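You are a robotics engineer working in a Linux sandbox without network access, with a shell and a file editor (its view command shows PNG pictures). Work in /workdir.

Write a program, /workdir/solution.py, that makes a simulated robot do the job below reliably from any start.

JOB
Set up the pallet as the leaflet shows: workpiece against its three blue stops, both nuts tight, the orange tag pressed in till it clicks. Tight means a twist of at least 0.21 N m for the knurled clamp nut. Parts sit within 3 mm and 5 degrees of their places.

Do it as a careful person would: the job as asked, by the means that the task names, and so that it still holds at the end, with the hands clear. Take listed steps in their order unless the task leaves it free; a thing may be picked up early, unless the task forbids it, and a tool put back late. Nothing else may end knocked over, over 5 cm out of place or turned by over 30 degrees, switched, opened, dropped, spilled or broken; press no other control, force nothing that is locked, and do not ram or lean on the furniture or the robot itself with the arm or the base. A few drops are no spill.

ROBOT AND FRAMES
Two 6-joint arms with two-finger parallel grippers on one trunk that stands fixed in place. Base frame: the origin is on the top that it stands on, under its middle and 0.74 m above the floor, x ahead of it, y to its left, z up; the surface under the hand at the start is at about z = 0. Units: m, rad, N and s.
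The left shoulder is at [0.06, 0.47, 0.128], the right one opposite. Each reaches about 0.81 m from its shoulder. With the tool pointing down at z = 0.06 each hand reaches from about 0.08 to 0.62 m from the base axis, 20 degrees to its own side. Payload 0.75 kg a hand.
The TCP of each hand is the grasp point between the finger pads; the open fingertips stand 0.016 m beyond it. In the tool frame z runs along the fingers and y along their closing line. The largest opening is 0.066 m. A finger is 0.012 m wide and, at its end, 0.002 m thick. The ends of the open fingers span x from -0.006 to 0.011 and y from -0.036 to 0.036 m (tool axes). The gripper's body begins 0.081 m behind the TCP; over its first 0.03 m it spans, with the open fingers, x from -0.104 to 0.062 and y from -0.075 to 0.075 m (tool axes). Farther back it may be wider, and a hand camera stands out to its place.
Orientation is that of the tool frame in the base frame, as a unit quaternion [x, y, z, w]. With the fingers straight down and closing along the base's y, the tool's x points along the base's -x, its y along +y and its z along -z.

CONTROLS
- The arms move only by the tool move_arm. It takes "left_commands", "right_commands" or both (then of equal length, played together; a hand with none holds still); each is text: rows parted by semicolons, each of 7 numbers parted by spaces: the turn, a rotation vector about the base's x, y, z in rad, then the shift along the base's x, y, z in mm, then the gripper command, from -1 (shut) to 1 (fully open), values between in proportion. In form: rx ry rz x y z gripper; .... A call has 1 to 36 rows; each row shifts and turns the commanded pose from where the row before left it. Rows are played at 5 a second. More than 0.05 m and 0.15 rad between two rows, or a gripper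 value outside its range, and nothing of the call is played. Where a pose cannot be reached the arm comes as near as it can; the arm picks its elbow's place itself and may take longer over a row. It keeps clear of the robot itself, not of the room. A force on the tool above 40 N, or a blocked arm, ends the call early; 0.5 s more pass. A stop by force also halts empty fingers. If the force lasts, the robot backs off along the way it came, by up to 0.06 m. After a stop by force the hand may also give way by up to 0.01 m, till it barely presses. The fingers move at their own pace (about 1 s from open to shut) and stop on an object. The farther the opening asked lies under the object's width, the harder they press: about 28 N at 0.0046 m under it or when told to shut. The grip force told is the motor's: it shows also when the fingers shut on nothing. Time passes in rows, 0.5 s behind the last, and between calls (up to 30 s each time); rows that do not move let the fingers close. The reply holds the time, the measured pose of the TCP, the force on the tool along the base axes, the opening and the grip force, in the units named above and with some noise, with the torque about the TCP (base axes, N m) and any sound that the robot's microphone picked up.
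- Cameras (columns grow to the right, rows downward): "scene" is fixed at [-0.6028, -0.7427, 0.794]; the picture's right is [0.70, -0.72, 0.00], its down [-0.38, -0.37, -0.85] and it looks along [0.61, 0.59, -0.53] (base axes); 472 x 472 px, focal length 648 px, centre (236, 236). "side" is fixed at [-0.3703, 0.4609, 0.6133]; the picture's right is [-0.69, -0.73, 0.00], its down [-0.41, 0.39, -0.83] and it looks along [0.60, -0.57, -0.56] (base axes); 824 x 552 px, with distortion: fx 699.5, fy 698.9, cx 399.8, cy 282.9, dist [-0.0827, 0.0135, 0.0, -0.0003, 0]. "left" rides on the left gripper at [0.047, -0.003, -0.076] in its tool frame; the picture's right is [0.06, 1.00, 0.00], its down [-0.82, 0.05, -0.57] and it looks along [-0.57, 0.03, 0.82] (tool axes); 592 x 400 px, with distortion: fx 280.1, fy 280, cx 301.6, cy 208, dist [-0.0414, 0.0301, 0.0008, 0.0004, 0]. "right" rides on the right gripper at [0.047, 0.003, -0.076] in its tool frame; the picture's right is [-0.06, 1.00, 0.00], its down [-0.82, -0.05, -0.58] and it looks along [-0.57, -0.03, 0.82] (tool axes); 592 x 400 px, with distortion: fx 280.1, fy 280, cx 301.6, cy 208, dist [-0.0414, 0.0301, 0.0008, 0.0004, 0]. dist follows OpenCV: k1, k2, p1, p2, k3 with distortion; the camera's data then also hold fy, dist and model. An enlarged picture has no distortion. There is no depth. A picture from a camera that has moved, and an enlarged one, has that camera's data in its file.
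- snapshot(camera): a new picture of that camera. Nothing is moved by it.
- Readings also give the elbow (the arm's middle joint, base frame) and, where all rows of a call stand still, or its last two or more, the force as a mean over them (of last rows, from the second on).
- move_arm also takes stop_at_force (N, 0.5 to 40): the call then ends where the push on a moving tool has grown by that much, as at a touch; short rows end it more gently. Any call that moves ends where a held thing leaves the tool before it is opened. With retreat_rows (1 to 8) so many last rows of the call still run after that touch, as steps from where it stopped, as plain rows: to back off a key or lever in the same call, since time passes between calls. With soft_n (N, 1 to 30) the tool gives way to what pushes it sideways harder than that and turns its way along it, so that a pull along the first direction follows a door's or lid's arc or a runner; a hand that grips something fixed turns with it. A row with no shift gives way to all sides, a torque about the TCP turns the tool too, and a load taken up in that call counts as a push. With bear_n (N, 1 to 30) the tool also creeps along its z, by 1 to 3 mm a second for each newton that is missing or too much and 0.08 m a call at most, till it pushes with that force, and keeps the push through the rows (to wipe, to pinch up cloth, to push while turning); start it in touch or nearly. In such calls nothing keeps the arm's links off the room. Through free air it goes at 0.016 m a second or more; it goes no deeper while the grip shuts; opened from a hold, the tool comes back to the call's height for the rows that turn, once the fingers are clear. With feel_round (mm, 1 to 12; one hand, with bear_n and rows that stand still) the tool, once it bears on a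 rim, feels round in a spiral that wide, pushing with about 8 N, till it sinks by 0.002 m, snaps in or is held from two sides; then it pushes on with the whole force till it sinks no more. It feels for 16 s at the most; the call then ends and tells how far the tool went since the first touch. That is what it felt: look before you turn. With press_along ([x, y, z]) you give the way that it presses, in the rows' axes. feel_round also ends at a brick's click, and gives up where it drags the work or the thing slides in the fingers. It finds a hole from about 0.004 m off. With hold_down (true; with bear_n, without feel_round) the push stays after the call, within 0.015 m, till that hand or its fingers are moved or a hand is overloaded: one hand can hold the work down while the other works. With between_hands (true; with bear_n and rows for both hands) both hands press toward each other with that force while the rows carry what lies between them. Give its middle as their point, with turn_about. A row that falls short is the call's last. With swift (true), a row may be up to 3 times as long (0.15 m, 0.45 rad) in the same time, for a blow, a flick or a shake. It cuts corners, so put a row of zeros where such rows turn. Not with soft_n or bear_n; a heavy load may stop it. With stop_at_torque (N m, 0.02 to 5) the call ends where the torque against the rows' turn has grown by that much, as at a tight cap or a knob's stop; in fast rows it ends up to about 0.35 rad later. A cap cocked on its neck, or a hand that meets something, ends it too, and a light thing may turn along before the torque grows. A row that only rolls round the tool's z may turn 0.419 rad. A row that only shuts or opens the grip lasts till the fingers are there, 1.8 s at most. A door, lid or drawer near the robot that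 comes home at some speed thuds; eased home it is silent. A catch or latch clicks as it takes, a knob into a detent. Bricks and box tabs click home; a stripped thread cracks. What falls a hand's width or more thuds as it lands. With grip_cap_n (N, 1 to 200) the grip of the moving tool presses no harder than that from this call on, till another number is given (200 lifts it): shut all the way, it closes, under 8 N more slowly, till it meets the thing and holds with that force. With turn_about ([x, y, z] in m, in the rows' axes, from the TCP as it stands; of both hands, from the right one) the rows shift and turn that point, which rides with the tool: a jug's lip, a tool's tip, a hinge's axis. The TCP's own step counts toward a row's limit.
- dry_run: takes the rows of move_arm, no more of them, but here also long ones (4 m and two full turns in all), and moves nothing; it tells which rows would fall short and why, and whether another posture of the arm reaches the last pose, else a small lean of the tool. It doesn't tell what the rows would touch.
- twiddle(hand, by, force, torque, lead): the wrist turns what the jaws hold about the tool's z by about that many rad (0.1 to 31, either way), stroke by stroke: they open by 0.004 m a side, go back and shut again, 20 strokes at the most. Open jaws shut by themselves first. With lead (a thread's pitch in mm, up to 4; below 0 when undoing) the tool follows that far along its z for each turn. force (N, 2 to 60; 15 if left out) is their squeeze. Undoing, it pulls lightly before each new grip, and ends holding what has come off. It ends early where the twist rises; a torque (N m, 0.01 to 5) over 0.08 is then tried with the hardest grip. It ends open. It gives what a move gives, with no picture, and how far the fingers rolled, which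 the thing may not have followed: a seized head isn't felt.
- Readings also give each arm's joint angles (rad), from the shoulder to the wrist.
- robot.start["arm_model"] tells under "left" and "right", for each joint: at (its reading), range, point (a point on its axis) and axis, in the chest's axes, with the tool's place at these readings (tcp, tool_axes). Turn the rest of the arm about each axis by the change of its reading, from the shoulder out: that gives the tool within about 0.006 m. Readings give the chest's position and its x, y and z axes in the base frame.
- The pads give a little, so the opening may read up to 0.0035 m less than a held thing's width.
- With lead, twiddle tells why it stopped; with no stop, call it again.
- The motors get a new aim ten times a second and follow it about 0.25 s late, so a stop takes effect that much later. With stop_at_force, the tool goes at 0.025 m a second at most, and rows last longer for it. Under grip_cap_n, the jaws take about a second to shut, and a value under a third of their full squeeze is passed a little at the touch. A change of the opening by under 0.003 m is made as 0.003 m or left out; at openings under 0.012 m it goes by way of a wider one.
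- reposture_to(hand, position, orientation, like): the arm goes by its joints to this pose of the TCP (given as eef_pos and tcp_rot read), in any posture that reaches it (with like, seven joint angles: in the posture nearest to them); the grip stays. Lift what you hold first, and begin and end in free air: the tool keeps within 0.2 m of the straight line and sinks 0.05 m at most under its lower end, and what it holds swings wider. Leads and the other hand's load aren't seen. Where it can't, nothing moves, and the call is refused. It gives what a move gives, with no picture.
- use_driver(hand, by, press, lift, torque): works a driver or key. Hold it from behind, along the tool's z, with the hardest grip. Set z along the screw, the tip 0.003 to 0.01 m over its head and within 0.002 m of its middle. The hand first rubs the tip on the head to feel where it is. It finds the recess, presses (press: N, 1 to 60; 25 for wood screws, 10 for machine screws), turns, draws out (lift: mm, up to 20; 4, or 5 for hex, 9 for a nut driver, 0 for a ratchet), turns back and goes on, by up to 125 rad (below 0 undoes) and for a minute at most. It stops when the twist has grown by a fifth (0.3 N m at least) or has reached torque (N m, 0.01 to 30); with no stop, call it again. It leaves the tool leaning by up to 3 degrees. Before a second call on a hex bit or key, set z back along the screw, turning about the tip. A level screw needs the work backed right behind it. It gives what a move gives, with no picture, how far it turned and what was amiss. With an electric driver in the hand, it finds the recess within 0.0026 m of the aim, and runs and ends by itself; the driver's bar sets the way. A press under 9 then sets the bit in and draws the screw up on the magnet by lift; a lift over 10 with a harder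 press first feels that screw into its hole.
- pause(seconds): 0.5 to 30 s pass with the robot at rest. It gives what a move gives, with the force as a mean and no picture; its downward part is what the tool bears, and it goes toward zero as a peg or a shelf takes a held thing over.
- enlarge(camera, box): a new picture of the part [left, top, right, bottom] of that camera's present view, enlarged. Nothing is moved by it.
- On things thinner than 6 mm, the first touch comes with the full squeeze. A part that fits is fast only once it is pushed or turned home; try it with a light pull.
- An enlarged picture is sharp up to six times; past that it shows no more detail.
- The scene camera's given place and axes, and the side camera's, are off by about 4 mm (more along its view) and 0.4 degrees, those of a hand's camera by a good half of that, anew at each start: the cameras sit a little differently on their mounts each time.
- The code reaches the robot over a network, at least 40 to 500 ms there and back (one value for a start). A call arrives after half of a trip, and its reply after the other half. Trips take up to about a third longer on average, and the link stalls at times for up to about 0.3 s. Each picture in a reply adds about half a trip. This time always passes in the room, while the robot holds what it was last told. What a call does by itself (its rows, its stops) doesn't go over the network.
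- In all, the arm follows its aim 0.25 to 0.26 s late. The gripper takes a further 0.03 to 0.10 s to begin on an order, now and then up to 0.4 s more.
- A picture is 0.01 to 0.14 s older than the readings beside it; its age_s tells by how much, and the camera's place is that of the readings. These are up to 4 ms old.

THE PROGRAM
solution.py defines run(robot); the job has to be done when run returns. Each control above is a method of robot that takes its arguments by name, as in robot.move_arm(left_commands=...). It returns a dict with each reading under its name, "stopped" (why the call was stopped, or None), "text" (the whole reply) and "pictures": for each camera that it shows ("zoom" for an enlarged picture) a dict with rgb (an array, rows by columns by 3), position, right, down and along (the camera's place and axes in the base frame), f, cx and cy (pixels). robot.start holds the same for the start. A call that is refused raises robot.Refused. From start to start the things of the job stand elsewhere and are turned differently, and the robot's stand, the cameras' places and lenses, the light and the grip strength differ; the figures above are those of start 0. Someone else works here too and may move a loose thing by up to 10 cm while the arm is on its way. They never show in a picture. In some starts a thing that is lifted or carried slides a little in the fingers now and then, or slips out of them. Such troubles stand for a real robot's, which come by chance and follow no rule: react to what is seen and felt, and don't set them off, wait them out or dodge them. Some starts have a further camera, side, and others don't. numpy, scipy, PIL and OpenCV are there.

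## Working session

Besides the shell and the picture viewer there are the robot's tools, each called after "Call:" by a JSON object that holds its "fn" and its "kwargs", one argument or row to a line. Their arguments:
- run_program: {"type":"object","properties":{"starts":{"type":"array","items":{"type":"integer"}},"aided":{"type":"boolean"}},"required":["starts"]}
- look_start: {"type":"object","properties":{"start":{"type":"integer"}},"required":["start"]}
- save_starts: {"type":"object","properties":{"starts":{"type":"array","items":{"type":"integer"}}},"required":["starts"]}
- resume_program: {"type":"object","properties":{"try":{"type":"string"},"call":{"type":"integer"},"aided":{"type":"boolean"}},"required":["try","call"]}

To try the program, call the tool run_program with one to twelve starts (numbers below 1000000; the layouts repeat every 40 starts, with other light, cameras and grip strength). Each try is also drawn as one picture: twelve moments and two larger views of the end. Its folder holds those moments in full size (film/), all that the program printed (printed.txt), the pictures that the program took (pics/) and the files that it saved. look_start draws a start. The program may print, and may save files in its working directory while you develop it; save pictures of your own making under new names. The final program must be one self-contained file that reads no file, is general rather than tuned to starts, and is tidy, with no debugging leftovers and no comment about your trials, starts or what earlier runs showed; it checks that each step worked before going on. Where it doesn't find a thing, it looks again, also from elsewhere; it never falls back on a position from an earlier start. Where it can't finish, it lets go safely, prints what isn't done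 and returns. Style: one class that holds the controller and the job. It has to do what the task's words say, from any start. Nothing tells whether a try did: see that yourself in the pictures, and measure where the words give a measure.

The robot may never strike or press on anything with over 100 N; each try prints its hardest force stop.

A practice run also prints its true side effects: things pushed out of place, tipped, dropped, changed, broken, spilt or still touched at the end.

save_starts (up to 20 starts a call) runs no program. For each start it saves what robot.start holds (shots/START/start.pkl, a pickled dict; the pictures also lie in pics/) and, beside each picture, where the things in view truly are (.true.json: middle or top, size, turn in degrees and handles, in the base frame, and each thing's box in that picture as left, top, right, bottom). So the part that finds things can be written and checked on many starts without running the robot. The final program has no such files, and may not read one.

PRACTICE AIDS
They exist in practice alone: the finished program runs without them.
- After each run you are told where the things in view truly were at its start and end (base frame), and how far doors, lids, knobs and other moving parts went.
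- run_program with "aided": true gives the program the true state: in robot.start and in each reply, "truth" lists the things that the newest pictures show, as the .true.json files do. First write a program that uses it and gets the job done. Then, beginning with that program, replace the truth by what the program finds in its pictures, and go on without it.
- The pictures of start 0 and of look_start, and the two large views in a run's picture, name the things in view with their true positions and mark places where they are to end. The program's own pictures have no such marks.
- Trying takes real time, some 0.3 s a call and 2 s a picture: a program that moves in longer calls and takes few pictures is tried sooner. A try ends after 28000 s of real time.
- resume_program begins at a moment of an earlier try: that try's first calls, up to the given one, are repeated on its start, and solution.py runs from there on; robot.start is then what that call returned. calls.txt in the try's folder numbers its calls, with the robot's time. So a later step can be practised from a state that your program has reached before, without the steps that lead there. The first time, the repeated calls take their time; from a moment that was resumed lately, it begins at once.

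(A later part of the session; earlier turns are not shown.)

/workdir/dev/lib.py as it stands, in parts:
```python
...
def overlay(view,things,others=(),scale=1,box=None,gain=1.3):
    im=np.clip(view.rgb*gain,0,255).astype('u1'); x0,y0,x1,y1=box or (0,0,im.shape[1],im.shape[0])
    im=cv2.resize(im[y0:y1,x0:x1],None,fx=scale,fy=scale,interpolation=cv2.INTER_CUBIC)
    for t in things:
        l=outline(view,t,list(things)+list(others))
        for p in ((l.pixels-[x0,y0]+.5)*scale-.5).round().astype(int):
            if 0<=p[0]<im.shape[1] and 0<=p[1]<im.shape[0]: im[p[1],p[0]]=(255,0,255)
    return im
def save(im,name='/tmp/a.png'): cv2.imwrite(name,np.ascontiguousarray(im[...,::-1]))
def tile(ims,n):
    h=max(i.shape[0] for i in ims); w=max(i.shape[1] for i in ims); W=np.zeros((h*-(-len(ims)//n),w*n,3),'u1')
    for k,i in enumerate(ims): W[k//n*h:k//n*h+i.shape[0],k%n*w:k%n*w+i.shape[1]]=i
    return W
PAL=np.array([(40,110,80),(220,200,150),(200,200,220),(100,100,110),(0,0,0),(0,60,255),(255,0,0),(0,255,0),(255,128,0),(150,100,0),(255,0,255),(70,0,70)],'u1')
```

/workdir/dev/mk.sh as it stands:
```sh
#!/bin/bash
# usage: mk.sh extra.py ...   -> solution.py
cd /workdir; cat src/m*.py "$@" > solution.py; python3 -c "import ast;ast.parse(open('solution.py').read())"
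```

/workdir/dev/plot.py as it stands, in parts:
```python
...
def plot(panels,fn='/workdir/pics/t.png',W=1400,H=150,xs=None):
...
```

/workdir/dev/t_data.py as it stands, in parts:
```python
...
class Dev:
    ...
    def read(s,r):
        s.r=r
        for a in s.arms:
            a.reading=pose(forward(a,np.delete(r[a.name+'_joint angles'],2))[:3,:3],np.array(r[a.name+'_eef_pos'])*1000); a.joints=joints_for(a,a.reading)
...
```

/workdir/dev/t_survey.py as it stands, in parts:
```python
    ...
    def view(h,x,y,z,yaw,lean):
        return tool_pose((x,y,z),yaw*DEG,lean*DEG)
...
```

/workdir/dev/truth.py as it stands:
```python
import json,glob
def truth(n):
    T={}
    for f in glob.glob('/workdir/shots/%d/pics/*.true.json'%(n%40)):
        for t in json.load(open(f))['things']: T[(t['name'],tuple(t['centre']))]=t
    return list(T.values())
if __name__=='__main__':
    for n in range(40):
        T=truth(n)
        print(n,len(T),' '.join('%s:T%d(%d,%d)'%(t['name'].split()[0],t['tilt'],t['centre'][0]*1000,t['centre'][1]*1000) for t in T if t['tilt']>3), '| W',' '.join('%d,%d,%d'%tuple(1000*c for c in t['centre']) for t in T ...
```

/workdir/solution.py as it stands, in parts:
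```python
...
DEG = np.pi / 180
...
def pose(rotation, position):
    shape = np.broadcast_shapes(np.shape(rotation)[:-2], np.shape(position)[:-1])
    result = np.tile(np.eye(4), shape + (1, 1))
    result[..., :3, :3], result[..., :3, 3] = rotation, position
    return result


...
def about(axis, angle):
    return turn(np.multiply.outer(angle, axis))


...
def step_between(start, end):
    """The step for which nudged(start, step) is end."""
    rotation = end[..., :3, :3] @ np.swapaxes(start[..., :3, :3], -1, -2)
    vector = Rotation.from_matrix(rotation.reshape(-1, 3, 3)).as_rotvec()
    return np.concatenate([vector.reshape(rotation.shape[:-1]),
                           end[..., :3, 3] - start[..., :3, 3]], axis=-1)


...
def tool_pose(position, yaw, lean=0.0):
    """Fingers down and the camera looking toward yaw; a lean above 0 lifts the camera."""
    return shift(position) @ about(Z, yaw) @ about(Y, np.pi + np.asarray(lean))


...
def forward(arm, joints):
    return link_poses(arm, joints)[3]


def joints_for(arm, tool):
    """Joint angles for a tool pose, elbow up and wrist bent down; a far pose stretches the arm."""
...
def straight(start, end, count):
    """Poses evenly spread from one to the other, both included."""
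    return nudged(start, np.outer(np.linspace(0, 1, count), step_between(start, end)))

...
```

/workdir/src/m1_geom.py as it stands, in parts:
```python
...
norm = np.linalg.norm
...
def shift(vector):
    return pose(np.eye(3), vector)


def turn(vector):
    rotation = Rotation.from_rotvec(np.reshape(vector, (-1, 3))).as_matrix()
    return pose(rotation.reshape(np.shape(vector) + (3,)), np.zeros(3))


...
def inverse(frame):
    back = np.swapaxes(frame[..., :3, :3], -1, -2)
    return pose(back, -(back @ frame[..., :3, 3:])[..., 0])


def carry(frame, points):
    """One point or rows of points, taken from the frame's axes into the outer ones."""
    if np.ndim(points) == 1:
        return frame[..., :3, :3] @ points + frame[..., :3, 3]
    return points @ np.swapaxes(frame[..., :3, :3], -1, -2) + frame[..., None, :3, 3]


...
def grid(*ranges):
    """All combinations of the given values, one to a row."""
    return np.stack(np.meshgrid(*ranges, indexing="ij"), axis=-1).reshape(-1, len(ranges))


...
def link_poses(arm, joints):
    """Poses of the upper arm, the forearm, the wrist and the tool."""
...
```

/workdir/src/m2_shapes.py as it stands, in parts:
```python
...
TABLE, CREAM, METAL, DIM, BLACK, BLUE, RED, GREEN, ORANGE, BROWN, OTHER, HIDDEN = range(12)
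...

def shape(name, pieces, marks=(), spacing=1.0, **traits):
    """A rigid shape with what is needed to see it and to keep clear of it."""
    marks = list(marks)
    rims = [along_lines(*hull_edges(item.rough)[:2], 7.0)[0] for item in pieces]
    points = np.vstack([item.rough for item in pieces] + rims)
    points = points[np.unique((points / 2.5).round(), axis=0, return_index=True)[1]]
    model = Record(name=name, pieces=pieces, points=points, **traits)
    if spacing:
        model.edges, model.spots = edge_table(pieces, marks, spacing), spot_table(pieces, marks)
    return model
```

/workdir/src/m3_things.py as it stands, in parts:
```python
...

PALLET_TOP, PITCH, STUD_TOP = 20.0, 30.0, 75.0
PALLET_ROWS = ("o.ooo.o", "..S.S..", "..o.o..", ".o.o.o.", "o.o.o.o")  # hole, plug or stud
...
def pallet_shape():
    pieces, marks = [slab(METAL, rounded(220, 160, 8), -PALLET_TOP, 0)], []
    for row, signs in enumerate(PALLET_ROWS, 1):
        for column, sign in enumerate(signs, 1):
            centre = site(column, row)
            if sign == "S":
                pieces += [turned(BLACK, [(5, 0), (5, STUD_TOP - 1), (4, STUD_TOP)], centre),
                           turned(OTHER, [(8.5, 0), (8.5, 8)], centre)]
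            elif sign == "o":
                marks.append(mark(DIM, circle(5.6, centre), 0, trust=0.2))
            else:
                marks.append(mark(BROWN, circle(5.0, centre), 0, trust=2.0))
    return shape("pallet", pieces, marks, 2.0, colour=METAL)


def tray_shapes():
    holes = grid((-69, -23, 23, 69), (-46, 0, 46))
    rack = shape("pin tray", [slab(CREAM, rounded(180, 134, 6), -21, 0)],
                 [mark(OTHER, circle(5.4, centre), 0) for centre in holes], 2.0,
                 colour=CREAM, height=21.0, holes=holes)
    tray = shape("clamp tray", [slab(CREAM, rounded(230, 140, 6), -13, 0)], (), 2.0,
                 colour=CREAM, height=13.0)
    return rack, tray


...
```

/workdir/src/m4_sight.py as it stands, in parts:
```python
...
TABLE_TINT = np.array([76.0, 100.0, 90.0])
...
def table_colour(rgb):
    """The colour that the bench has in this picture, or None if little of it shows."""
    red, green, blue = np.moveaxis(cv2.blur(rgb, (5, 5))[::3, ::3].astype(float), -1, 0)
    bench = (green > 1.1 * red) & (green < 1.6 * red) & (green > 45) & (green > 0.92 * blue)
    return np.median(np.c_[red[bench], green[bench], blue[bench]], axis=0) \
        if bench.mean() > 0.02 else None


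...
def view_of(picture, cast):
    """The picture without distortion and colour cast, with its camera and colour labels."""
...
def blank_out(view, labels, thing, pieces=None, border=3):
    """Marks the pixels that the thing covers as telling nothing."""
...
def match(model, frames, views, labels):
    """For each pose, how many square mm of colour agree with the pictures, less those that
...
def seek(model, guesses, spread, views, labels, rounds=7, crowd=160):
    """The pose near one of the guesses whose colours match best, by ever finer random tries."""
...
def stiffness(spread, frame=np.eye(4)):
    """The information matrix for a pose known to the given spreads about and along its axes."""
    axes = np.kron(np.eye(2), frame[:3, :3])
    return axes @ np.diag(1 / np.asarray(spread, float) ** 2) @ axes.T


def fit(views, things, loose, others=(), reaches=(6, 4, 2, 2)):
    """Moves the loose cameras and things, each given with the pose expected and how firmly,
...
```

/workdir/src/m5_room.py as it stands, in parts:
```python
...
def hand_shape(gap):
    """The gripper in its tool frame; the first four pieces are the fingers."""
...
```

```bash
cd /workdir
cat > dev/t_ik.py <<'E'

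import pickle
def run(robot):
    r=robot.start; log=[]; A={}
    def meas(a): return pose(forward(a,np.delete(r[a.name+'_joint angles'],2))[:3,:3],np.array(r[a.name+'_eef_pos'])*1000)
    for n,m in(('left',-1),('right',1)):
        a=A[n]=Record(name=n,mirror=m,shoulder=np.array([60,-m*470.,128])); a.cmd=meas(a)
    def play(C,tag):
        nonlocal r
        kw={}
        for n,Ts in C.items():
            a=A[n]; rows=[]
            for T in Ts: rows.append(' '.join('%.6f'%v for v in np.r_[step_between(a.cmd,T),1])); a.cmd=T
            kw[n+'_commands']=';'.join(rows)
        r=robot.move_arm(**kw)
        for n in C: log.append(dict(h=n,tag=tag,cmd=A[n].cmd,meas=meas(A[n]),q=np.delete(r[n+'_joint angles'],2),t=r['clock']))
    for k,P in enumerate(({'left':tool_pose([200,150,130],-60*DEG),'right':tool_pose([170,-100,130],60*DEG)},{'left':tool_pose([190,0,130],-90*DEG,-10*DEG),'right':tool_pose([170,-270,130],0*DEG)})):
        for n in ('right','left'): play({n:straight(A[n].cmd,P[n],14)[1:]},'big')
        q={n:joints_for(A[n],P[n]) for n in A}
        for step,cnt in((.003,14),(-.003,18),(.002,24),(-.006,8),(.006,8)):
            for i in range(cnt):
                C={}
                for n in A:
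                    q[n]=q[n]+step*np.array([.7,1,-1,.7,.7,0]); T=forward(A[n],q[n]); C[n]=[T@about(Z,.028),T]
                play(C,k)
    pickle.dump(log,open('log.pkl','wb'))
E
dev/mk.sh dev/t_ik.py; cat dev/plot.py
```

```text
import numpy as np, cv2
def plot(panels,fn='/workdir/pics/t.png',W=1400,H=150,xs=None):
    out=[]
    for k,series in enumerate(panels):
        im=np.full((H,W,3),255,np.uint8); lo=min(np.nanmin(s) for s in series); hi=max(np.nanmax(s) for s in series)+1e-9
        Y=lambda v:(H-8-(np.asarray(v)-lo)/(hi-lo)*(H-16))
        if lo<0<hi: cv2.line(im,(40,int(Y(0))),(W,int(Y(0))),(180,180,180))
        for s,c in zip(series,[(200,0,0),(0,0,220),(0,150,0),(0,0,0)]):
            x=np.arange(len(s)) if xs is None else np.asarray(xs[k]); X=45+(x-x.min())/(x.max()-x.min())*(W-50)
            p=np.c_[X,Y(s)].astype(np.int32)
            if xs is None: cv2.polylines(im,[p],False,c,1,cv2.LINE_AA)
            for q in p: cv2.circle(im,tuple(map(int,q)),2,c,-1)
        cv2.putText(im,'%.3g'%hi,(0,14),0,.45,(0,0,0)); cv2.putText(im,'%.3g'%lo,(0,H-4),0,.45,(0,0,0)); im[-1]=0
        out.append(im)
    cv2.imwrite(fn,np.vstack(out))
```

Call:
{"fn": "run_program", "kwargs": {
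  "starts": [9]
}}

```text
start 9: the program ran to its end; ended at 168 s after 148 calls; force stops 0; side effects: none; picture: runs/013_start9/film.png
truly, at the start (base frame, m): grid pallet middle [0.186, -0.066, 0.047], turned 3.0 degrees; rest pad middle [0.07, 0.114, 0.013], turned 33.0 degrees; rest pad middle [0.106, 0.175, 0.022], turned -90.0 degrees; rest pad middle [0.106, 0.129, 0.022], turned -90.0 degrees; stop pin middle [0.2, 0.255, 0.022], turned 77.0 degrees; stop pin middle [0.198, 0.175, 0.031], turned -90.0 degrees; stop pin middle [0.198, 0.129, 0.031], turned -90.0 degrees; heel post middle [0.244, 0.221, 0.038], turned -90.0 degrees; heel post middle [0.244, 0.175, 0.038], turned -90.0 degrees; datum ball middle [0.07, 0.174, 0.022], turned -95.0 degrees; datum ball middle [0.152, 0.175, 0.031], turned -90.0 degrees; aluminium workpiece middle [0.23, -0.277, 0.025], turned -97.0 degrees; strap clamp middle [0.135, -0.245, 0.019], turned -97.0 degrees; thick washer middle [0.07, -0.204, 0.023], turned -97.0 degrees; strap clamp middle [0.13, -0.284, 0.019], turned -97.0 degrees; thick washer middle [0.057, -0.308, 0.023], turned -97.0 degrees
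truly, at the end (base frame, m): grid pallet middle [0.186, -0.066, 0.047], turned 3.0 degrees; rest pad middle [0.07, 0.114, 0.013], turned 33.0 degrees; rest pad middle [0.106, 0.175, 0.022], turned -90.0 degrees; rest pad middle [0.106, 0.129, 0.022], turned -90.0 degrees; stop pin middle [0.2, 0.255, 0.022], turned 77.0 degrees; stop pin middle [0.198, 0.175, 0.031], turned -90.0 degrees; stop pin middle [0.198, 0.129, 0.031], turned -90.0 degrees; heel post middle [0.244, 0.221, 0.038], turned -90.0 degrees; heel post middle [0.244, 0.175, 0.038], turned -90.0 degrees; datum ball middle [0.07, 0.174, 0.022], turned -95.0 degrees; datum ball middle [0.152, 0.175, 0.031], turned -90.0 degrees; aluminium workpiece middle [0.23, -0.277, 0.025], turned -97.0 degrees; strap clamp middle [0.135, -0.245, 0.019], turned -97.0 degrees; thick washer middle [0.07, -0.204, 0.023], turned -97.0 degrees; strap clamp middle [0.13, -0.284, 0.019], turned -97.0 degrees; thick washer middle [0.057, -0.308, 0.023], turned -97.0 degrees
```

```bash
cd /workdir; rm -f /tmp/a.png; cat > /tmp/s.py <<'E'
exec(open('/workdir/dev/lib.py').read())
from plot import plot
A={n:Record(mirror=m,shoulder=np.array([60,-m*470.,128])) for n,m in(('left',-1),('right',1))}
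L=pickle.load(open('runs/013_start9/log.pkl','rb')); P=[]
for j in range(6):
    S=[]
    for h in A:
        s=[]
        for k in (0,1):
            D=[d for d in L if d['h']==h and d['tag']==k]
            o=np.array([(joints_for(A[h],d['cmd'])-d['q'])[j] for d in D])*1000; s+=list(o-(o.max()+o.min())/2)
        S.append(np.array(s))
    P.append(S)
plot(P,'/tmp/a.png',W=1400,H=150)
E
python3 /tmp/s.py
```

```text
(no output)
```

View /tmp/a.png

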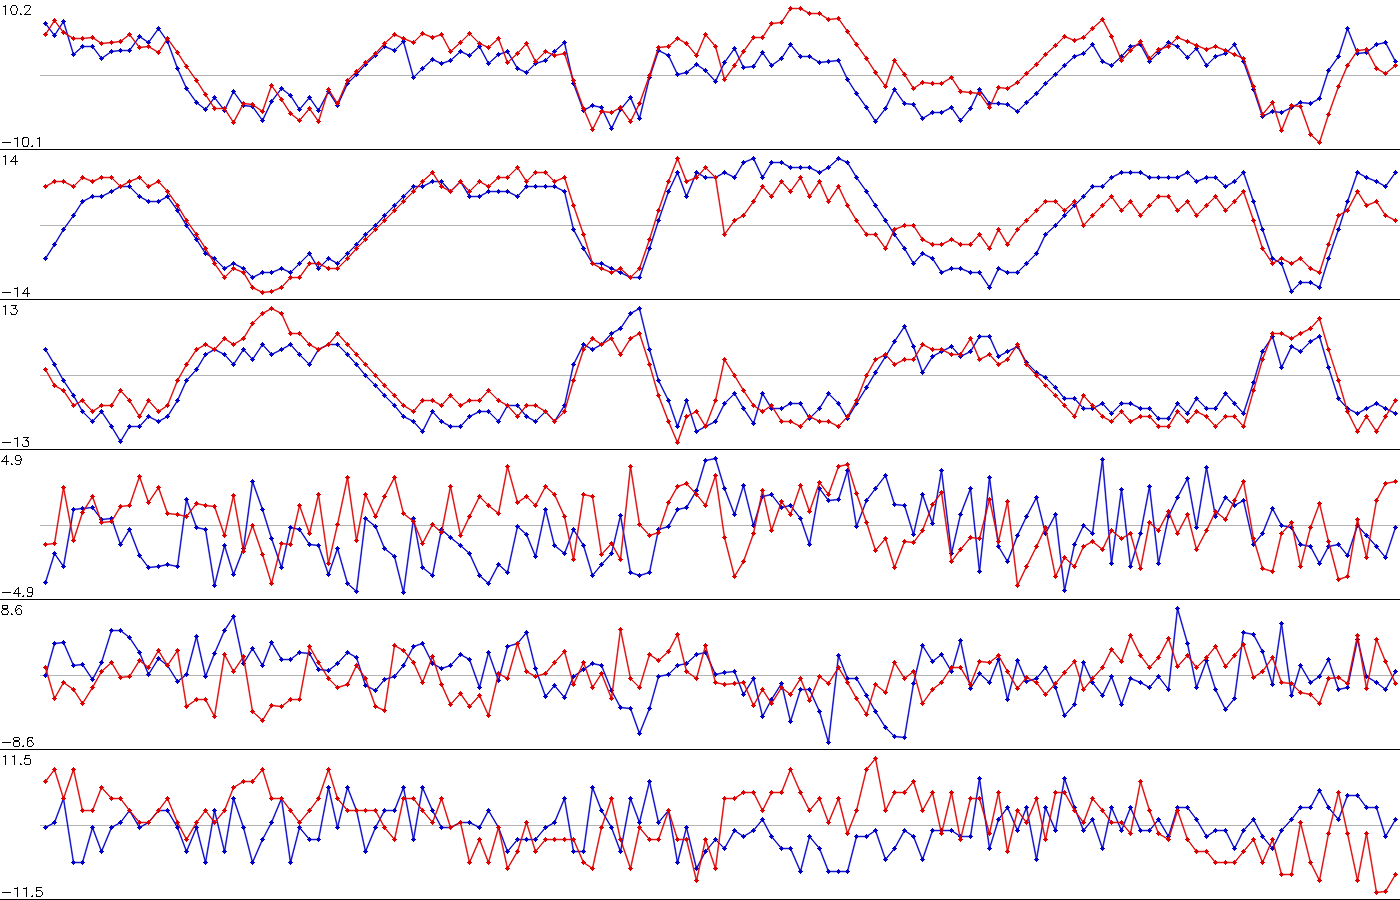

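```bash
cd /workdir; python3 - <<'E'
import re
s=open('src/m3_things.py').read()
s=s.replace('30.0, 75.0','30.0, 69.0').replace('holes = grid((-69, -23, 23, 69), (-46, 0, 46))','holes = np.delete(grid((-69, -23, 23, 69), (-46, 0, 46)), 9, axis=0)')
open('src/m3_things.py','w').write(s)
s=open('src/m2_shapes.py').read()
s=s.replace('def shape(name, pieces, marks=(), spacing=1.0, **traits):','def shape(name, pieces, marks=(), spacing=1.0, trim=1.0, **traits):').replace('points=points, **traits)','points=points, trim=trim, **traits)')
open('src/m2_shapes.py','w').write(s)
E
cat >> dev/lib.py <<'E'
ARMS={n:Record(name=n,mirror=m,shoulder=np.array([60,-m*470.,128])) for n,m in(('left',-1),('right',1))}
def true_pallet(s):
    t=[t for t in truth(s) if 'pallet' in t['name']][0]
    return shift([t['centre'][0]*1000,t['centre'][1]*1000,20])@about(Z,t['yaw']*DEG)
def old_views(s,run='011'):
    L=[d for k,d in pickle.load(open('/workdir/runs/%s_start%d/log.pkl'%(run,s),'rb')) if k=='pic']; out=[]
    for h in ARMS:
        D=[d for d in L if d['h']==h]
        if not D: continue
        cast=np.median([table_colour(d['pic']['rgb'])/table_colour(d['pic']['rgb'])[1] for d in D if not d['box']],0)/TABLE_TINT*100
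        for d in D:
            v=view_of(d['pic'],cast); v.d=d; v.given=v.pose; v.screens=[Record(model=Record(pieces=hand_shape(66).pieces[:4]),pose=d['reading'])]
            blank_out(v,v.labels,v.screens[0],border=7); out.append(v)
    return out
E
cat > dev/a8.py <<'E'
exec(open('/workdir/dev/lib.py').read())
P=pallet_shape(); out=[]; ims=[]
for s in (5,8,23):
    tp=true_pallet(s)
    for v in old_views(s):
        if v.d['box']: continue
        t=time.time(); g=grid(np.arange(90,260,20),np.arange(-140,70,20),[20],np.arange(0,180,10)*DEG)
        F=shift(g[:,:3])@about(Z,g[:,3]); sc,_=match(P,F,[v],[v.labels]); F=F[np.argsort(-sc)[:12]]; best=None
        for flip in (0,np.pi):
            p=Record(model=P,pose=seek(P,F@about(Z,flip),np.array([.03,.03,.05,8,8,6]),[v],[v.labels],rounds=9))
            fit([v],[p],[(p,p.pose,stiffness([.05]*3+[20]*3))],reaches=(8,5,3,2)); sc,seen=match(P,p.pose[None],[v],[v.labels])
            if best is None or p.support*p.shown>best[0]: best=(p.support*p.shown,p,sc[0]/seen[0])
        p=best[1]; cam=tp@inverse(p.pose)@v.pose; tool=cam@inverse(v.given)@v.d['reading']; e=step_between(v.d['reading'],tool)
        print(s,v.d['h'][0],v.d['tag'][:4],'sup %.2f shown %d m %.2f'%(p.support,p.shown,best[2]),e[:3]/DEG,e[3:],'%.1fs'%(time.time()-t))
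        if p.support>.5 and p.shown>400 and norm(e[3:])<30:
            v.pose=cam; p.pose=tp; I=fit([v],[p],[(v,v.pose,stiffness([.05]*3+[20]*3))],reaches=(2,))
            out.append(dict(s=s,h=v.d['h'],q=v.d['joints'],reading=v.d['reading'],given=v.given,cam=v.pose,I=I))
            if len(out)%12==1: ims.append(overlay(v,[p]))
pickle.dump(out,open('dev/cal.pkl','wb')); save(tile(ims[:6],3))
E
rm -f /tmp/a.png; python3 dev/a8.py
```

```text
5 l tray sup 0.34 shown 47 m -0.91 [-1.56 -3.06 97.81] [ -89.6  -146.93   -4.4 ] 0.4s
5 l tray sup 0.28 shown 640 m 0.39 [ -5.18  -3.61 -90.46] [ 362.75 -151.61   -8.23] 0.3s
5 l tray sup 0.22 shown 68 m 0.43 [  4.05   0.39 119.64] [-319.89 -213.34   22.63] 0.3s
5 l tray sup 0.88 shown 932 m 0.82 [ 2.72 -3.55 -1.42] [ 5.35 -2.81 -7.47] 0.3s
5 l pall sup 0.93 shown 1665 m 0.80 [ 0.99 -4.65 -1.16] [ 5.64 -4.98 -0.89] 0.3s
5 l pall sup 0.87 shown 1908 m 0.79 [ 1.57 -4.62 -2.98] [ 6.71 -5.6   0.68] 0.3s
5 l pall sup 0.18 shown 1019 m 0.33 [ 3.83  4.04 78.71] [-90.59 197.57  12.33] 0.3s
5 l pall sup 0.32 shown 1380 m 0.55 [ 5.63 -2.41 -7.92] [25.57 32.5  20.38] 0.4s
5 l pall sup 0.18 shown 1212 m 0.47 [  5.07  -5.01 177.66] [-209.8  -259.11   15.38] 0.3s
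5 l pall sup 0.99 shown 1566 m 0.85 [ 1.73 -4.37 -1.47] [ 6.47  0.   -2.02] 0.3s
5 l pall sup 0.89 shown 1801 m 0.87 [ 1.47 -4.42 -1.48] [ 2.89 -0.01 -2.77] 0.3s
5 l pall sup 0.88 shown 1590 m 0.92 [ 1.39 -4.73 -3.08] [ 2.98 -0.34 -3.55] 0.3s
5 l pall sup 0.91 shown 1515 m 0.67 [ 0.27 -5.22 -3.41] [ 2.86 -2.13 -4.7 ] 0.3s
5 l pall sup 0.92 shown 1576 m 0.80 [ 1.64 -4.2  -0.29] [ 2.83 -5.27 -4.75] 0.3s
5 r tray sup 0.37 shown 423 m 0.55 [-14.22  -6.43  96.57] [ 61.96 438.65  37.74] 0.4s
5 r tray sup 0.47 shown 779 m 0.52 [ 5.28 -2.38 -3.54] [-21.34 -51.3  -63.94] 0.3s
5 r tray sup 0.35 shown 633 m 0.52 [0.13 2.7  2.45] [ 14.91 -40.64  16.26] 0.3s
5 r tray sup 0.29 shown 276 m 0.57 [  3.7   -0.73 110.39] [380.64 412.83  -8.35] 0.3s
5 r tray sup 0.49 shown 497 m 0.52 [-3.08  0.53 -2.68] [-28.19   4.1   52.21] 0.3s
5 r tray sup 0.17 shown 322 m 0.53 [  -0.75    2.93 -130.95] [-23.01 289.04  25.71] 0.3s
5 r pall sup 0.88 shown 1436 m 0.48 [ 0.4  -3.8   1.86] [ 4.64  4.95 -7.77] 0.3s
5 r pall sup 0.26 shown 936 m 0.60 [4.97 2.18 7.31] [ 34.39 -32.75 -17.05] 0.4s
5 r pall sup 0.87 shown 1278 m 0.62 [-1.98 -3.3   1.37] [  4.61  -1.51 -12.65] 0.3s
5 r pall sup 0.24 shown 1201 m 0.48 [   5.96    8.83 -169.81] [-69.12 403.15  27.67] 0.3s
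5 r pall sup 0.35 shown 975 m 0.54 [-8.37 -0.96  4.74] [ 30.98 -43.46  40.71] 0.3s
5 r pall sup 0.26 shown 1156 m 0.54 [-3.69 -2.46  4.57] [ 32.75 -33.12  20.51] 0.3s
5 r pall sup 0.26 shown 1035 m 0.43 [-6.23 -6.   11.87] [ 74.12 -44.91  47.65] 0.3s
5 r pall sup 0.31 shown 996 m 0.61 [ 13.01  -1.78 177.11] [-217.68  342.29   21.69] 0.3s
8 l tray sup 1.00 shown 18 m 1.00 [ -0.51  -2.06 178.62] [  10.16 -349.17   -4.59] 0.6s
8 l tray sup 0.31 shown 303 m 0.40 [  1.02  -0.76 -27.24] [183.17  41.71   2.26] 0.5s
8 l tray sup 0.86 shown 1178 m 0.79 [-0.26 -0.    0.92] [-1.31  0.68 -2.74] 0.5s
8 l tray sup 0.27 shown 659 m 0.42 [ -6.49  -2.36 179.72] [-109.32 -313.46   -6.36] 0.3s
8 l pall sup 0.88 shown 1345 m 0.79 [-0.16  0.23  0.63] [-2.13  1.21 -1.31] 0.3s
8 l pall sup 0.90 shown 1481 m 0.90 [-0.33  0.4   0.45] [-1.67  0.86 -1.47] 0.4s
8 l pall sup 0.92 shown 1316 m 0.67 [-0.37  0.06  0.81] [-1.31  0.86 -1.63] 0.4s
8 l pall sup 0.78 shown 1878 m 0.86 [-0.46  0.33  0.67] [-2.11  0.73 -1.9 ] 0.3s
8 l pall sup 0.88 shown 1775 m 0.75 [-0.29  0.47  0.82] [ 0.29  0.93 -2.3 ] 0.4s
8 l pall sup 0.86 shown 1424 m 0.94 [-0.33  0.41  0.71] [-1.08  2.44 -0.87] 0.4s
8 r tray sup 0.81 shown 649 m 0.57 [-0.93  0.19  2.69] [ 4.71  0.41 -5.98] 0.4s
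8 r tray sup 0.55 shown 737 m 0.89 [ 8.95 -0.97  0.9 ] [ -9.78 -40.08 -65.56] 0.4s
8 r tray sup 0.68 shown 38 m 0.77 [   9.86   -1.26 -162.55] [-92.79 652.92  -8.25] 0.4s
8 r tray sup 0.62 shown 619 m 0.59 [ -1.21   0.22 -87.34] [-153.07  142.66   -0.27] 0.4s
8 r tray sup 0.90 shown 94 m 0.86 [  -1.1    -1.92 -176.77] [275.19 609.59  13.31] 0.5s
8 r tray sup 0.70 shown 487 m 1.00 [ 0.25 -0.3   2.33] [ 5.65 -0.68 -0.34] 0.4s
8 r pall sup 0.91 shown 1098 m 0.81 [-0.94 -1.47  2.46] [ 5.54  0.68 -1.67] 0.4s
8 r pall sup 0.90 shown 1659 m 0.67 [-0.78 -2.23  2.12] [ 2.82  0.73 -0.99] 0.4s
8 r pall sup 0.84 shown 1903 m 0.82 [-0.65 -0.97  2.65] [ 2.62 -0.47 -1.04] 0.4s
8 r pall sup 0.89 shown 1509 m 0.74 [-0.93 -1.54  2.47] [ 4.94 -3.44 -2.23] 0.3s
8 r pall sup 0.87 shown 1394 m 0.61 [-1.1  -2.13  2.63] [ 1.71 -3.66 -5.59] 0.4s
8 r pall sup 0.98 shown 1356 m 0.88 [-1.34 -0.85  2.17] [ 3.93 -2.7   0.48] 0.3s
8 r pall sup 0.86 shown 1705 m 0.74 [-1.24 -1.14  2.83] [ 3.94 -3.93 -2.97] 0.3s
8 r pall sup 0.93 shown 1358 m 0.60 [-1.13 -1.25  2.91] [ 1.21 -3.68 -6.79] 0.3s
8 r pall sup 0.94 shown 1902 m 0.86 [-1.04 -1.32  2.54] [ 8.2  -0.13  0.87] 0.3s
8 r pall sup 0.92 shown 1667 m 0.77 [-0.49 -1.22  2.59] [ 2.84 -4.03 -5.49] 0.4s
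8 r pall sup 0.83 shown 1470 m 0.73 [-0.99 -1.28  1.95] [ 5.42 -1.24 -1.53] 0.4s
23 l tray sup 0.14 shown 45 m 1.00 [  0.15   0.2  -39.22] [113.74 -84.9    6.87] 0.4s
23 l tray sup 0.34 shown 186 m 0.79 [  3.13  -1.8  101.49] [-121.89 -351.02  -12.83] 0.4s
23 l pall sup 0.87 shown 1701 m 0.83 [0.32 1.66 5.6 ] [ 1.11  4.75 -1.83] 0.5s
23 l pall sup 0.84 shown 1459 m 0.77 [1.85 1.26 5.39] [ 3.67  4.5  -0.92] 0.3s
23 l pall sup 0.88 shown 1353 m 0.55 [-0.84  2.66  5.48] [ 4.32  2.63 -5.09] 0.3s
23 l pall sup 0.80 shown 1929 m 0.83 [0.84 2.88 5.49] [ 3.71  2.65 -2.66] 0.4s
23 l pall sup 0.25 shown 1232 m 0.59 [  -4.73    5.53 -167.8 ] [   2.29 -366.49    4.91] 0.3s
23 l pall sup 0.77 shown 1649 m 0.86 [2.55 0.4  5.25] [3.86 1.54 0.08] 0.4s
23 r tray sup 0.44 shown 50 m 0.80 [-1.76  0.74  8.95] [-12.29  74.87   7.54] 0.4s
23 r tray sup 0.36 shown 229 m 0.34 [ 0.75  8.65 97.9 ] [202.08 514.83 -53.42] 0.4s
23 r tray sup 0.32 shown 915 m 0.20 [ 12.01   0.14 -20.62] [-92.    60.9  -82.19] 0.3s
23 r tray sup 0.66 shown 122 m 0.74 [  2.31  -7.44 168.01] [134.36 623.03  16.33] 0.3s
23 r tray sup 0.38 shown 354 m 0.38 [   4.97   -8.81 -175.28] [401.56 781.4  -40.41] 0.3s
23 r tray sup 1.00 shown 18 m 1.00 [ -1.63  -3.99 176.54] [206.6  216.61  -3.77] 0.3s
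23 r pall sup 0.86 shown 1546 m 0.92 [-1.86  2.52 -4.05] [ 4.81 -8.43 -2.32] 0.3s
23 r pall sup 0.39 shown 789 m 0.55 [-2.41  2.78 -4.31] [-35.05 -63.01  24.48] 0.3s
23 r pall sup 0.89 shown 971 m 0.56 [-1.25  2.32 -4.7 ] [  9.07 -11.61  -8.29] 0.3s
23 r pall sup 0.65 shown 669 m 0.68 [-3.78  4.64 -2.66] [  8.04 -21.35  13.89] 0.3s
23 r pall sup 0.41 shown 948 m 0.61 [-3.85  2.02 -7.27] [-20.53 -18.1   18.02] 0.4s
23 r pall sup 0.88 shown 1521 m 0.67 [-1.02  2.47 -4.51] [  6.39 -12.25  -6.98] 0.4s
23 r pall sup 0.93 shown 1183 m 0.60 [-0.04  4.25 -2.86] [ 1.01 -4.82 -2.5 ] 0.4s
23 r pall sup 0.89 shown 1346 m 0.69 [-0.98  3.9  -3.46] [ 2.7  -7.84 -3.49] 0.4s
23 r pall sup 0.48 shown 986 m 0.36 [ -0.09  -1.61 177.53] [-19.99 415.44  10.11] 0.4s
```

```bash
cd /workdir; python3 - <<'E'
s=open('src/m3_things.py').read()
s=s.replace('''    return shape("pallet", pieces, marks, 2.0, colour=METAL)''','''    plugs = np.array([patch.corners.mean(axis=0) for patch in marks if patch.colour == BROWN])
    return shape("pallet", pieces, marks, 2.0, colour=METAL, plugs=plugs, height=PALLET_TOP)''')
open('src/m3_things.py','w').write(s)
E
cat >> src/m4_sight.py <<'E'


def pallet_in(view, model):
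    """The pallet, found anywhere in the view by the pattern of its brass plugs, or None."""
    _, _, boxes, pixels = cv2.connectedComponentsWithStats(np.uint8(view.labels == BROWN))
    rays = np.c_[(pixels - view.centre) / view.focal, np.ones(len(pixels))] @ view.pose[:3, :3].T
    depth = (PALLET_TOP - view.pose[2, 3]) / np.minimum(rays[:, 2], -0.01)
    size = boxes[:, 2:4].max(axis=1) * depth / view.focal
    keep = (size > 5) & (size < 16) & (boxes[:, 4] > 0.5 * boxes[:, 2] * boxes[:, 3])
    pixels, spots = pixels[keep], (view.pose[:3, 3] + rays * depth[:, None])[keep] @ [1, 1j, 0]
    plugs = model.plugs @ [1, 1j, 0]
    if len(spots) < 6:
        return None
    i, j, a, b = grid(*[np.arange(n) for n in (len(spots), len(spots), len(plugs), len(plugs))]).T
    span = abs(plugs[b] - plugs[a])
    scale = (spots[j] - spots[i]) / (plugs[b] - plugs[a] + 1e-6)
    fair = np.nonzero((i < j) & (abs(abs(scale) - 1) < 0.15) & (span > 55) & (span < 130))[0][:6000]
    laid = spots[i[fair], None] + scale[fair, None] * (plugs - plugs[a[fair], None])
    misses = abs(laid[:, None] - spots[:, None])
    lens = np.array([[view.focal, 0, view.centre[0]], [0, view.focal, view.centre[1]], [0, 0, 1]])
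    for miss in misses[np.argsort(np.minimum(misses.min(axis=2), 10).sum(axis=1))[:40:8]]:
        near = miss.min(axis=1) < 7
        if near.sum() >= 6:
            _, rotation, position = cv2.solvePnP(model.plugs[miss.argmin(axis=1)[near]],
                                                 pixels[near], lens, None, flags=cv2.SOLVEPNP_IPPE)
            found = Record(model=model, pose=view.pose @ shift(position[:, 0]) @ turn(rotation[:, 0]))
            if found.pose[2, 2] > np.cos(15 * DEG):
                fit([view], [found], [(found, found.pose, stiffness([0.05] * 3 + [20] * 3))])
                if found.support > 0.65 and found.shown > 600:
                    return found
    return None
E
cat > dev/a8.py <<'E'
exec(open('/workdir/dev/lib.py').read())
P=pallet_shape(); out=[]; ims=[]
for s in (5,8,23):
    tp=true_pallet(s); o=[]
    for v in old_views(s):
        if v.d['box']: continue
        t=time.time(); p=pallet_in(v,P)
        if p is None:
            o.append(v.d['tag'][0]+'-')
            if v.d['tag']=='pallet': ims.append(PAL[v.labels]); ims.append(overlay(v,[]))
            continue
        cam=tp@inverse(p.pose)@v.pose; tool=cam@inverse(v.given)@v.d['reading']; e=step_between(v.d['reading'],tool)
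        o.append('%s%.2f/%d'%(v.d['tag'][0],p.support,norm(e[3:])))
        v.pose=cam; p.pose=tp; I=fit([v],[p],[(v,v.pose,stiffness([.05]*3+[20]*3))],reaches=(2,))
        out.append(dict(s=s,h=v.d['h'],q=v.d['joints'],reading=v.d['reading'],given=v.given,cam=v.pose,I=I))
    print(s,*o)
pickle.dump(out,open('dev/cal.pkl','wb'))
if ims: save(tile(ims[:6],2))
E
rm -f /tmp/a.png; python3 dev/a8.py
cat > dev/a9.py <<'E'
exec(open('/workdir/dev/lib.py').read())
D=pickle.load(open('dev/cal.pkl','rb')); G={}
for d in D: G.setdefault((d['s'],d['h']),[]).append(d)
def feats(d):
    a=ARMS[d['h']]; T=d['reading']; J=step_between(forward(a,d['q']),forward(a,d['q']+np.eye(6)*1e-4)).T*1e4
    R=T[:3,:3]; r=T[:3,3]-[170,0,100]; Sx=np.cross(np.eye(3),r).T
    up,fo,wr,to=link_poses(a,d['q']); com=carry(to,np.array([-20,0,-120.]))
    ax=[Z,up[:3,1],fo[:3,1],fo[:3,2]*a.mirror,wr[:3,1]]; og=[up[:3,3],up[:3,3],fo[:3,3],wr[:3,3],wr[:3,3]]
    tq=np.array([np.cross(com-o,-Z)@x for x,o in zip(ax,og)]+[0])/300
    return dict(joint=J,rot=np.eye(6)[:,:3],pos=np.eye(6)[:,3:],base=np.vstack([np.eye(3),Sx]),trot=np.vstack([R,0*R]),tpos=np.vstack([0*R,R]),sag=J*tq,gain=J*(d['q']-[1.3,.2,1.5,0,1.5,0]),
      lin=np.kron(np.eye(6)[:,3:],r/100),linr=np.kron(np.eye(6)[:,:3],r/100))
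def score(pri,show=False):
    res=[]; ll=0
    for k,g in G.items():
        F=np.vstack([np.hstack([feats_[id(d)][n]*s for n,s in pri.items() if n[0]!='n']) for d in g]); y=np.concatenate([d['e'] for d in g])
        K=F@F.T+np.diag(np.tile([pri['nr']**2]*3+[pri['np']**2]*3,len(g)))
        for i,d in enumerate(g): K[6*i:6*i+6,6*i:6*i+6]+=d['C']+pri['nj']**2*feats_[id(d)]['joint']@feats_[id(d)]['joint'].T
        Ki=np.linalg.inv(K); al=Ki@y; ll+=y@al+np.linalg.slogdet(K)[1]
        for i in range(len(g)): sl=slice(6*i,6*i+6); res.append(np.linalg.solve(Ki[sl,sl],al[sl]))
    res=np.array(res)
    if show: print('LOO rms',np.sqrt((res**2).mean(0))*[1/DEG,1/DEG,1/DEG,1,1,1],'ll',ll)
    return ll
feats_={id(d):feats(d) for d in D}
for d in D:
    tool=d['cam']@inverse(d['given'])@d['reading']; d['e']=step_between(d['reading'],tool)
    M=np.eye(6); M[3:,:3]=np.cross(np.eye(3),tool[:3,3]-d['cam'][:3,3]).T; d['C']=M@np.linalg.inv(d['I'])@M.T
print('meas sd',np.sqrt(np.median([np.diag(d['C']) for d in D],0))*[1/DEG,1/DEG,1/DEG,1,1,1])
from scipy.optimize import minimize
p0=dict(joint=.02,rot=.03,pos=4,base=.01,trot=.01,tpos=1,sag=.01,gain=.005,lin=1,linr=.003,nr=.003,np=.5,nj=.002)
r=minimize(lambda x:score(dict(zip(p0,np.exp(x)))),np.log(list(p0.values())),method='L-BFGS-B',options=dict(maxiter=40))
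p=dict(zip(p0,np.exp(r.x))); print({k:round(float(v),4) for k,v in p.items()}); score(p,True)
score(dict(rot=.04,pos=5,nr=.01,np=2,nj=0),True)
E
python3 dev/a9.py
```

```text
5 t- t0.85/11 t- t0.88/9 p0.93/7 p0.88/8 p0.76/13 p0.88/13 p0.76/11 p0.99/6 p0.89/4 p0.87/4 p0.91/5 p0.91/7 t- t- t0.89/12 t- t0.65/590 t- p0.88/10 p0.85/9 p0.87/13 p0.88/13 p- p- p- p-
8 t- t- t0.85/3 t- p0.88/2 p0.90/2 p0.92/2 p0.77/2 p0.85/2 p0.85/2 t0.81/7 t0.78/8 t- t- t- t- p0.91/5 p0.90/3 p0.84/2 p0.89/6 p0.87/6 p0.99/4 p0.87/6 p0.93/7 p0.93/8 p0.92/7 p0.83/5
23 t- t- p0.87/5 p0.84/5 p0.88/7 p0.79/5 p0.86/3 p0.76/4 t- t- t- t- t- t- p0.86/9 p0.95/15 p0.91/16 p0.91/12 p0.88/10 p0.88/15 p0.93/5 p0.89/9 p0.94/5
meas sd [0.08 0.09 0.07 0.28 0.25 0.3 ]
{'joint': 0.0, 'rot': 7582742418.8545, 'pos': 0.0, 'base': 474.5383, 'trot': 0.0, 'tpos': 1.1056917226345946e+72, 'sag': 0.0, 'gain': 0.0529, 'lin': 67.9428, 'linr': 6.535407056268399e+33, 'nr': 209195.2909, 'np': 1.5171541270183842e+24, 'nj': 0.0367}
LOO rms [8.06e+054 1.49e+055 3.72e+107 2.96e+061 1.03e+062 1.13e+062] ll -4.636017203392282e+52
LOO rms [ 1.03  0.71 26.76 38.86 78.18  4.8 ] ll 143409.36150180644
```

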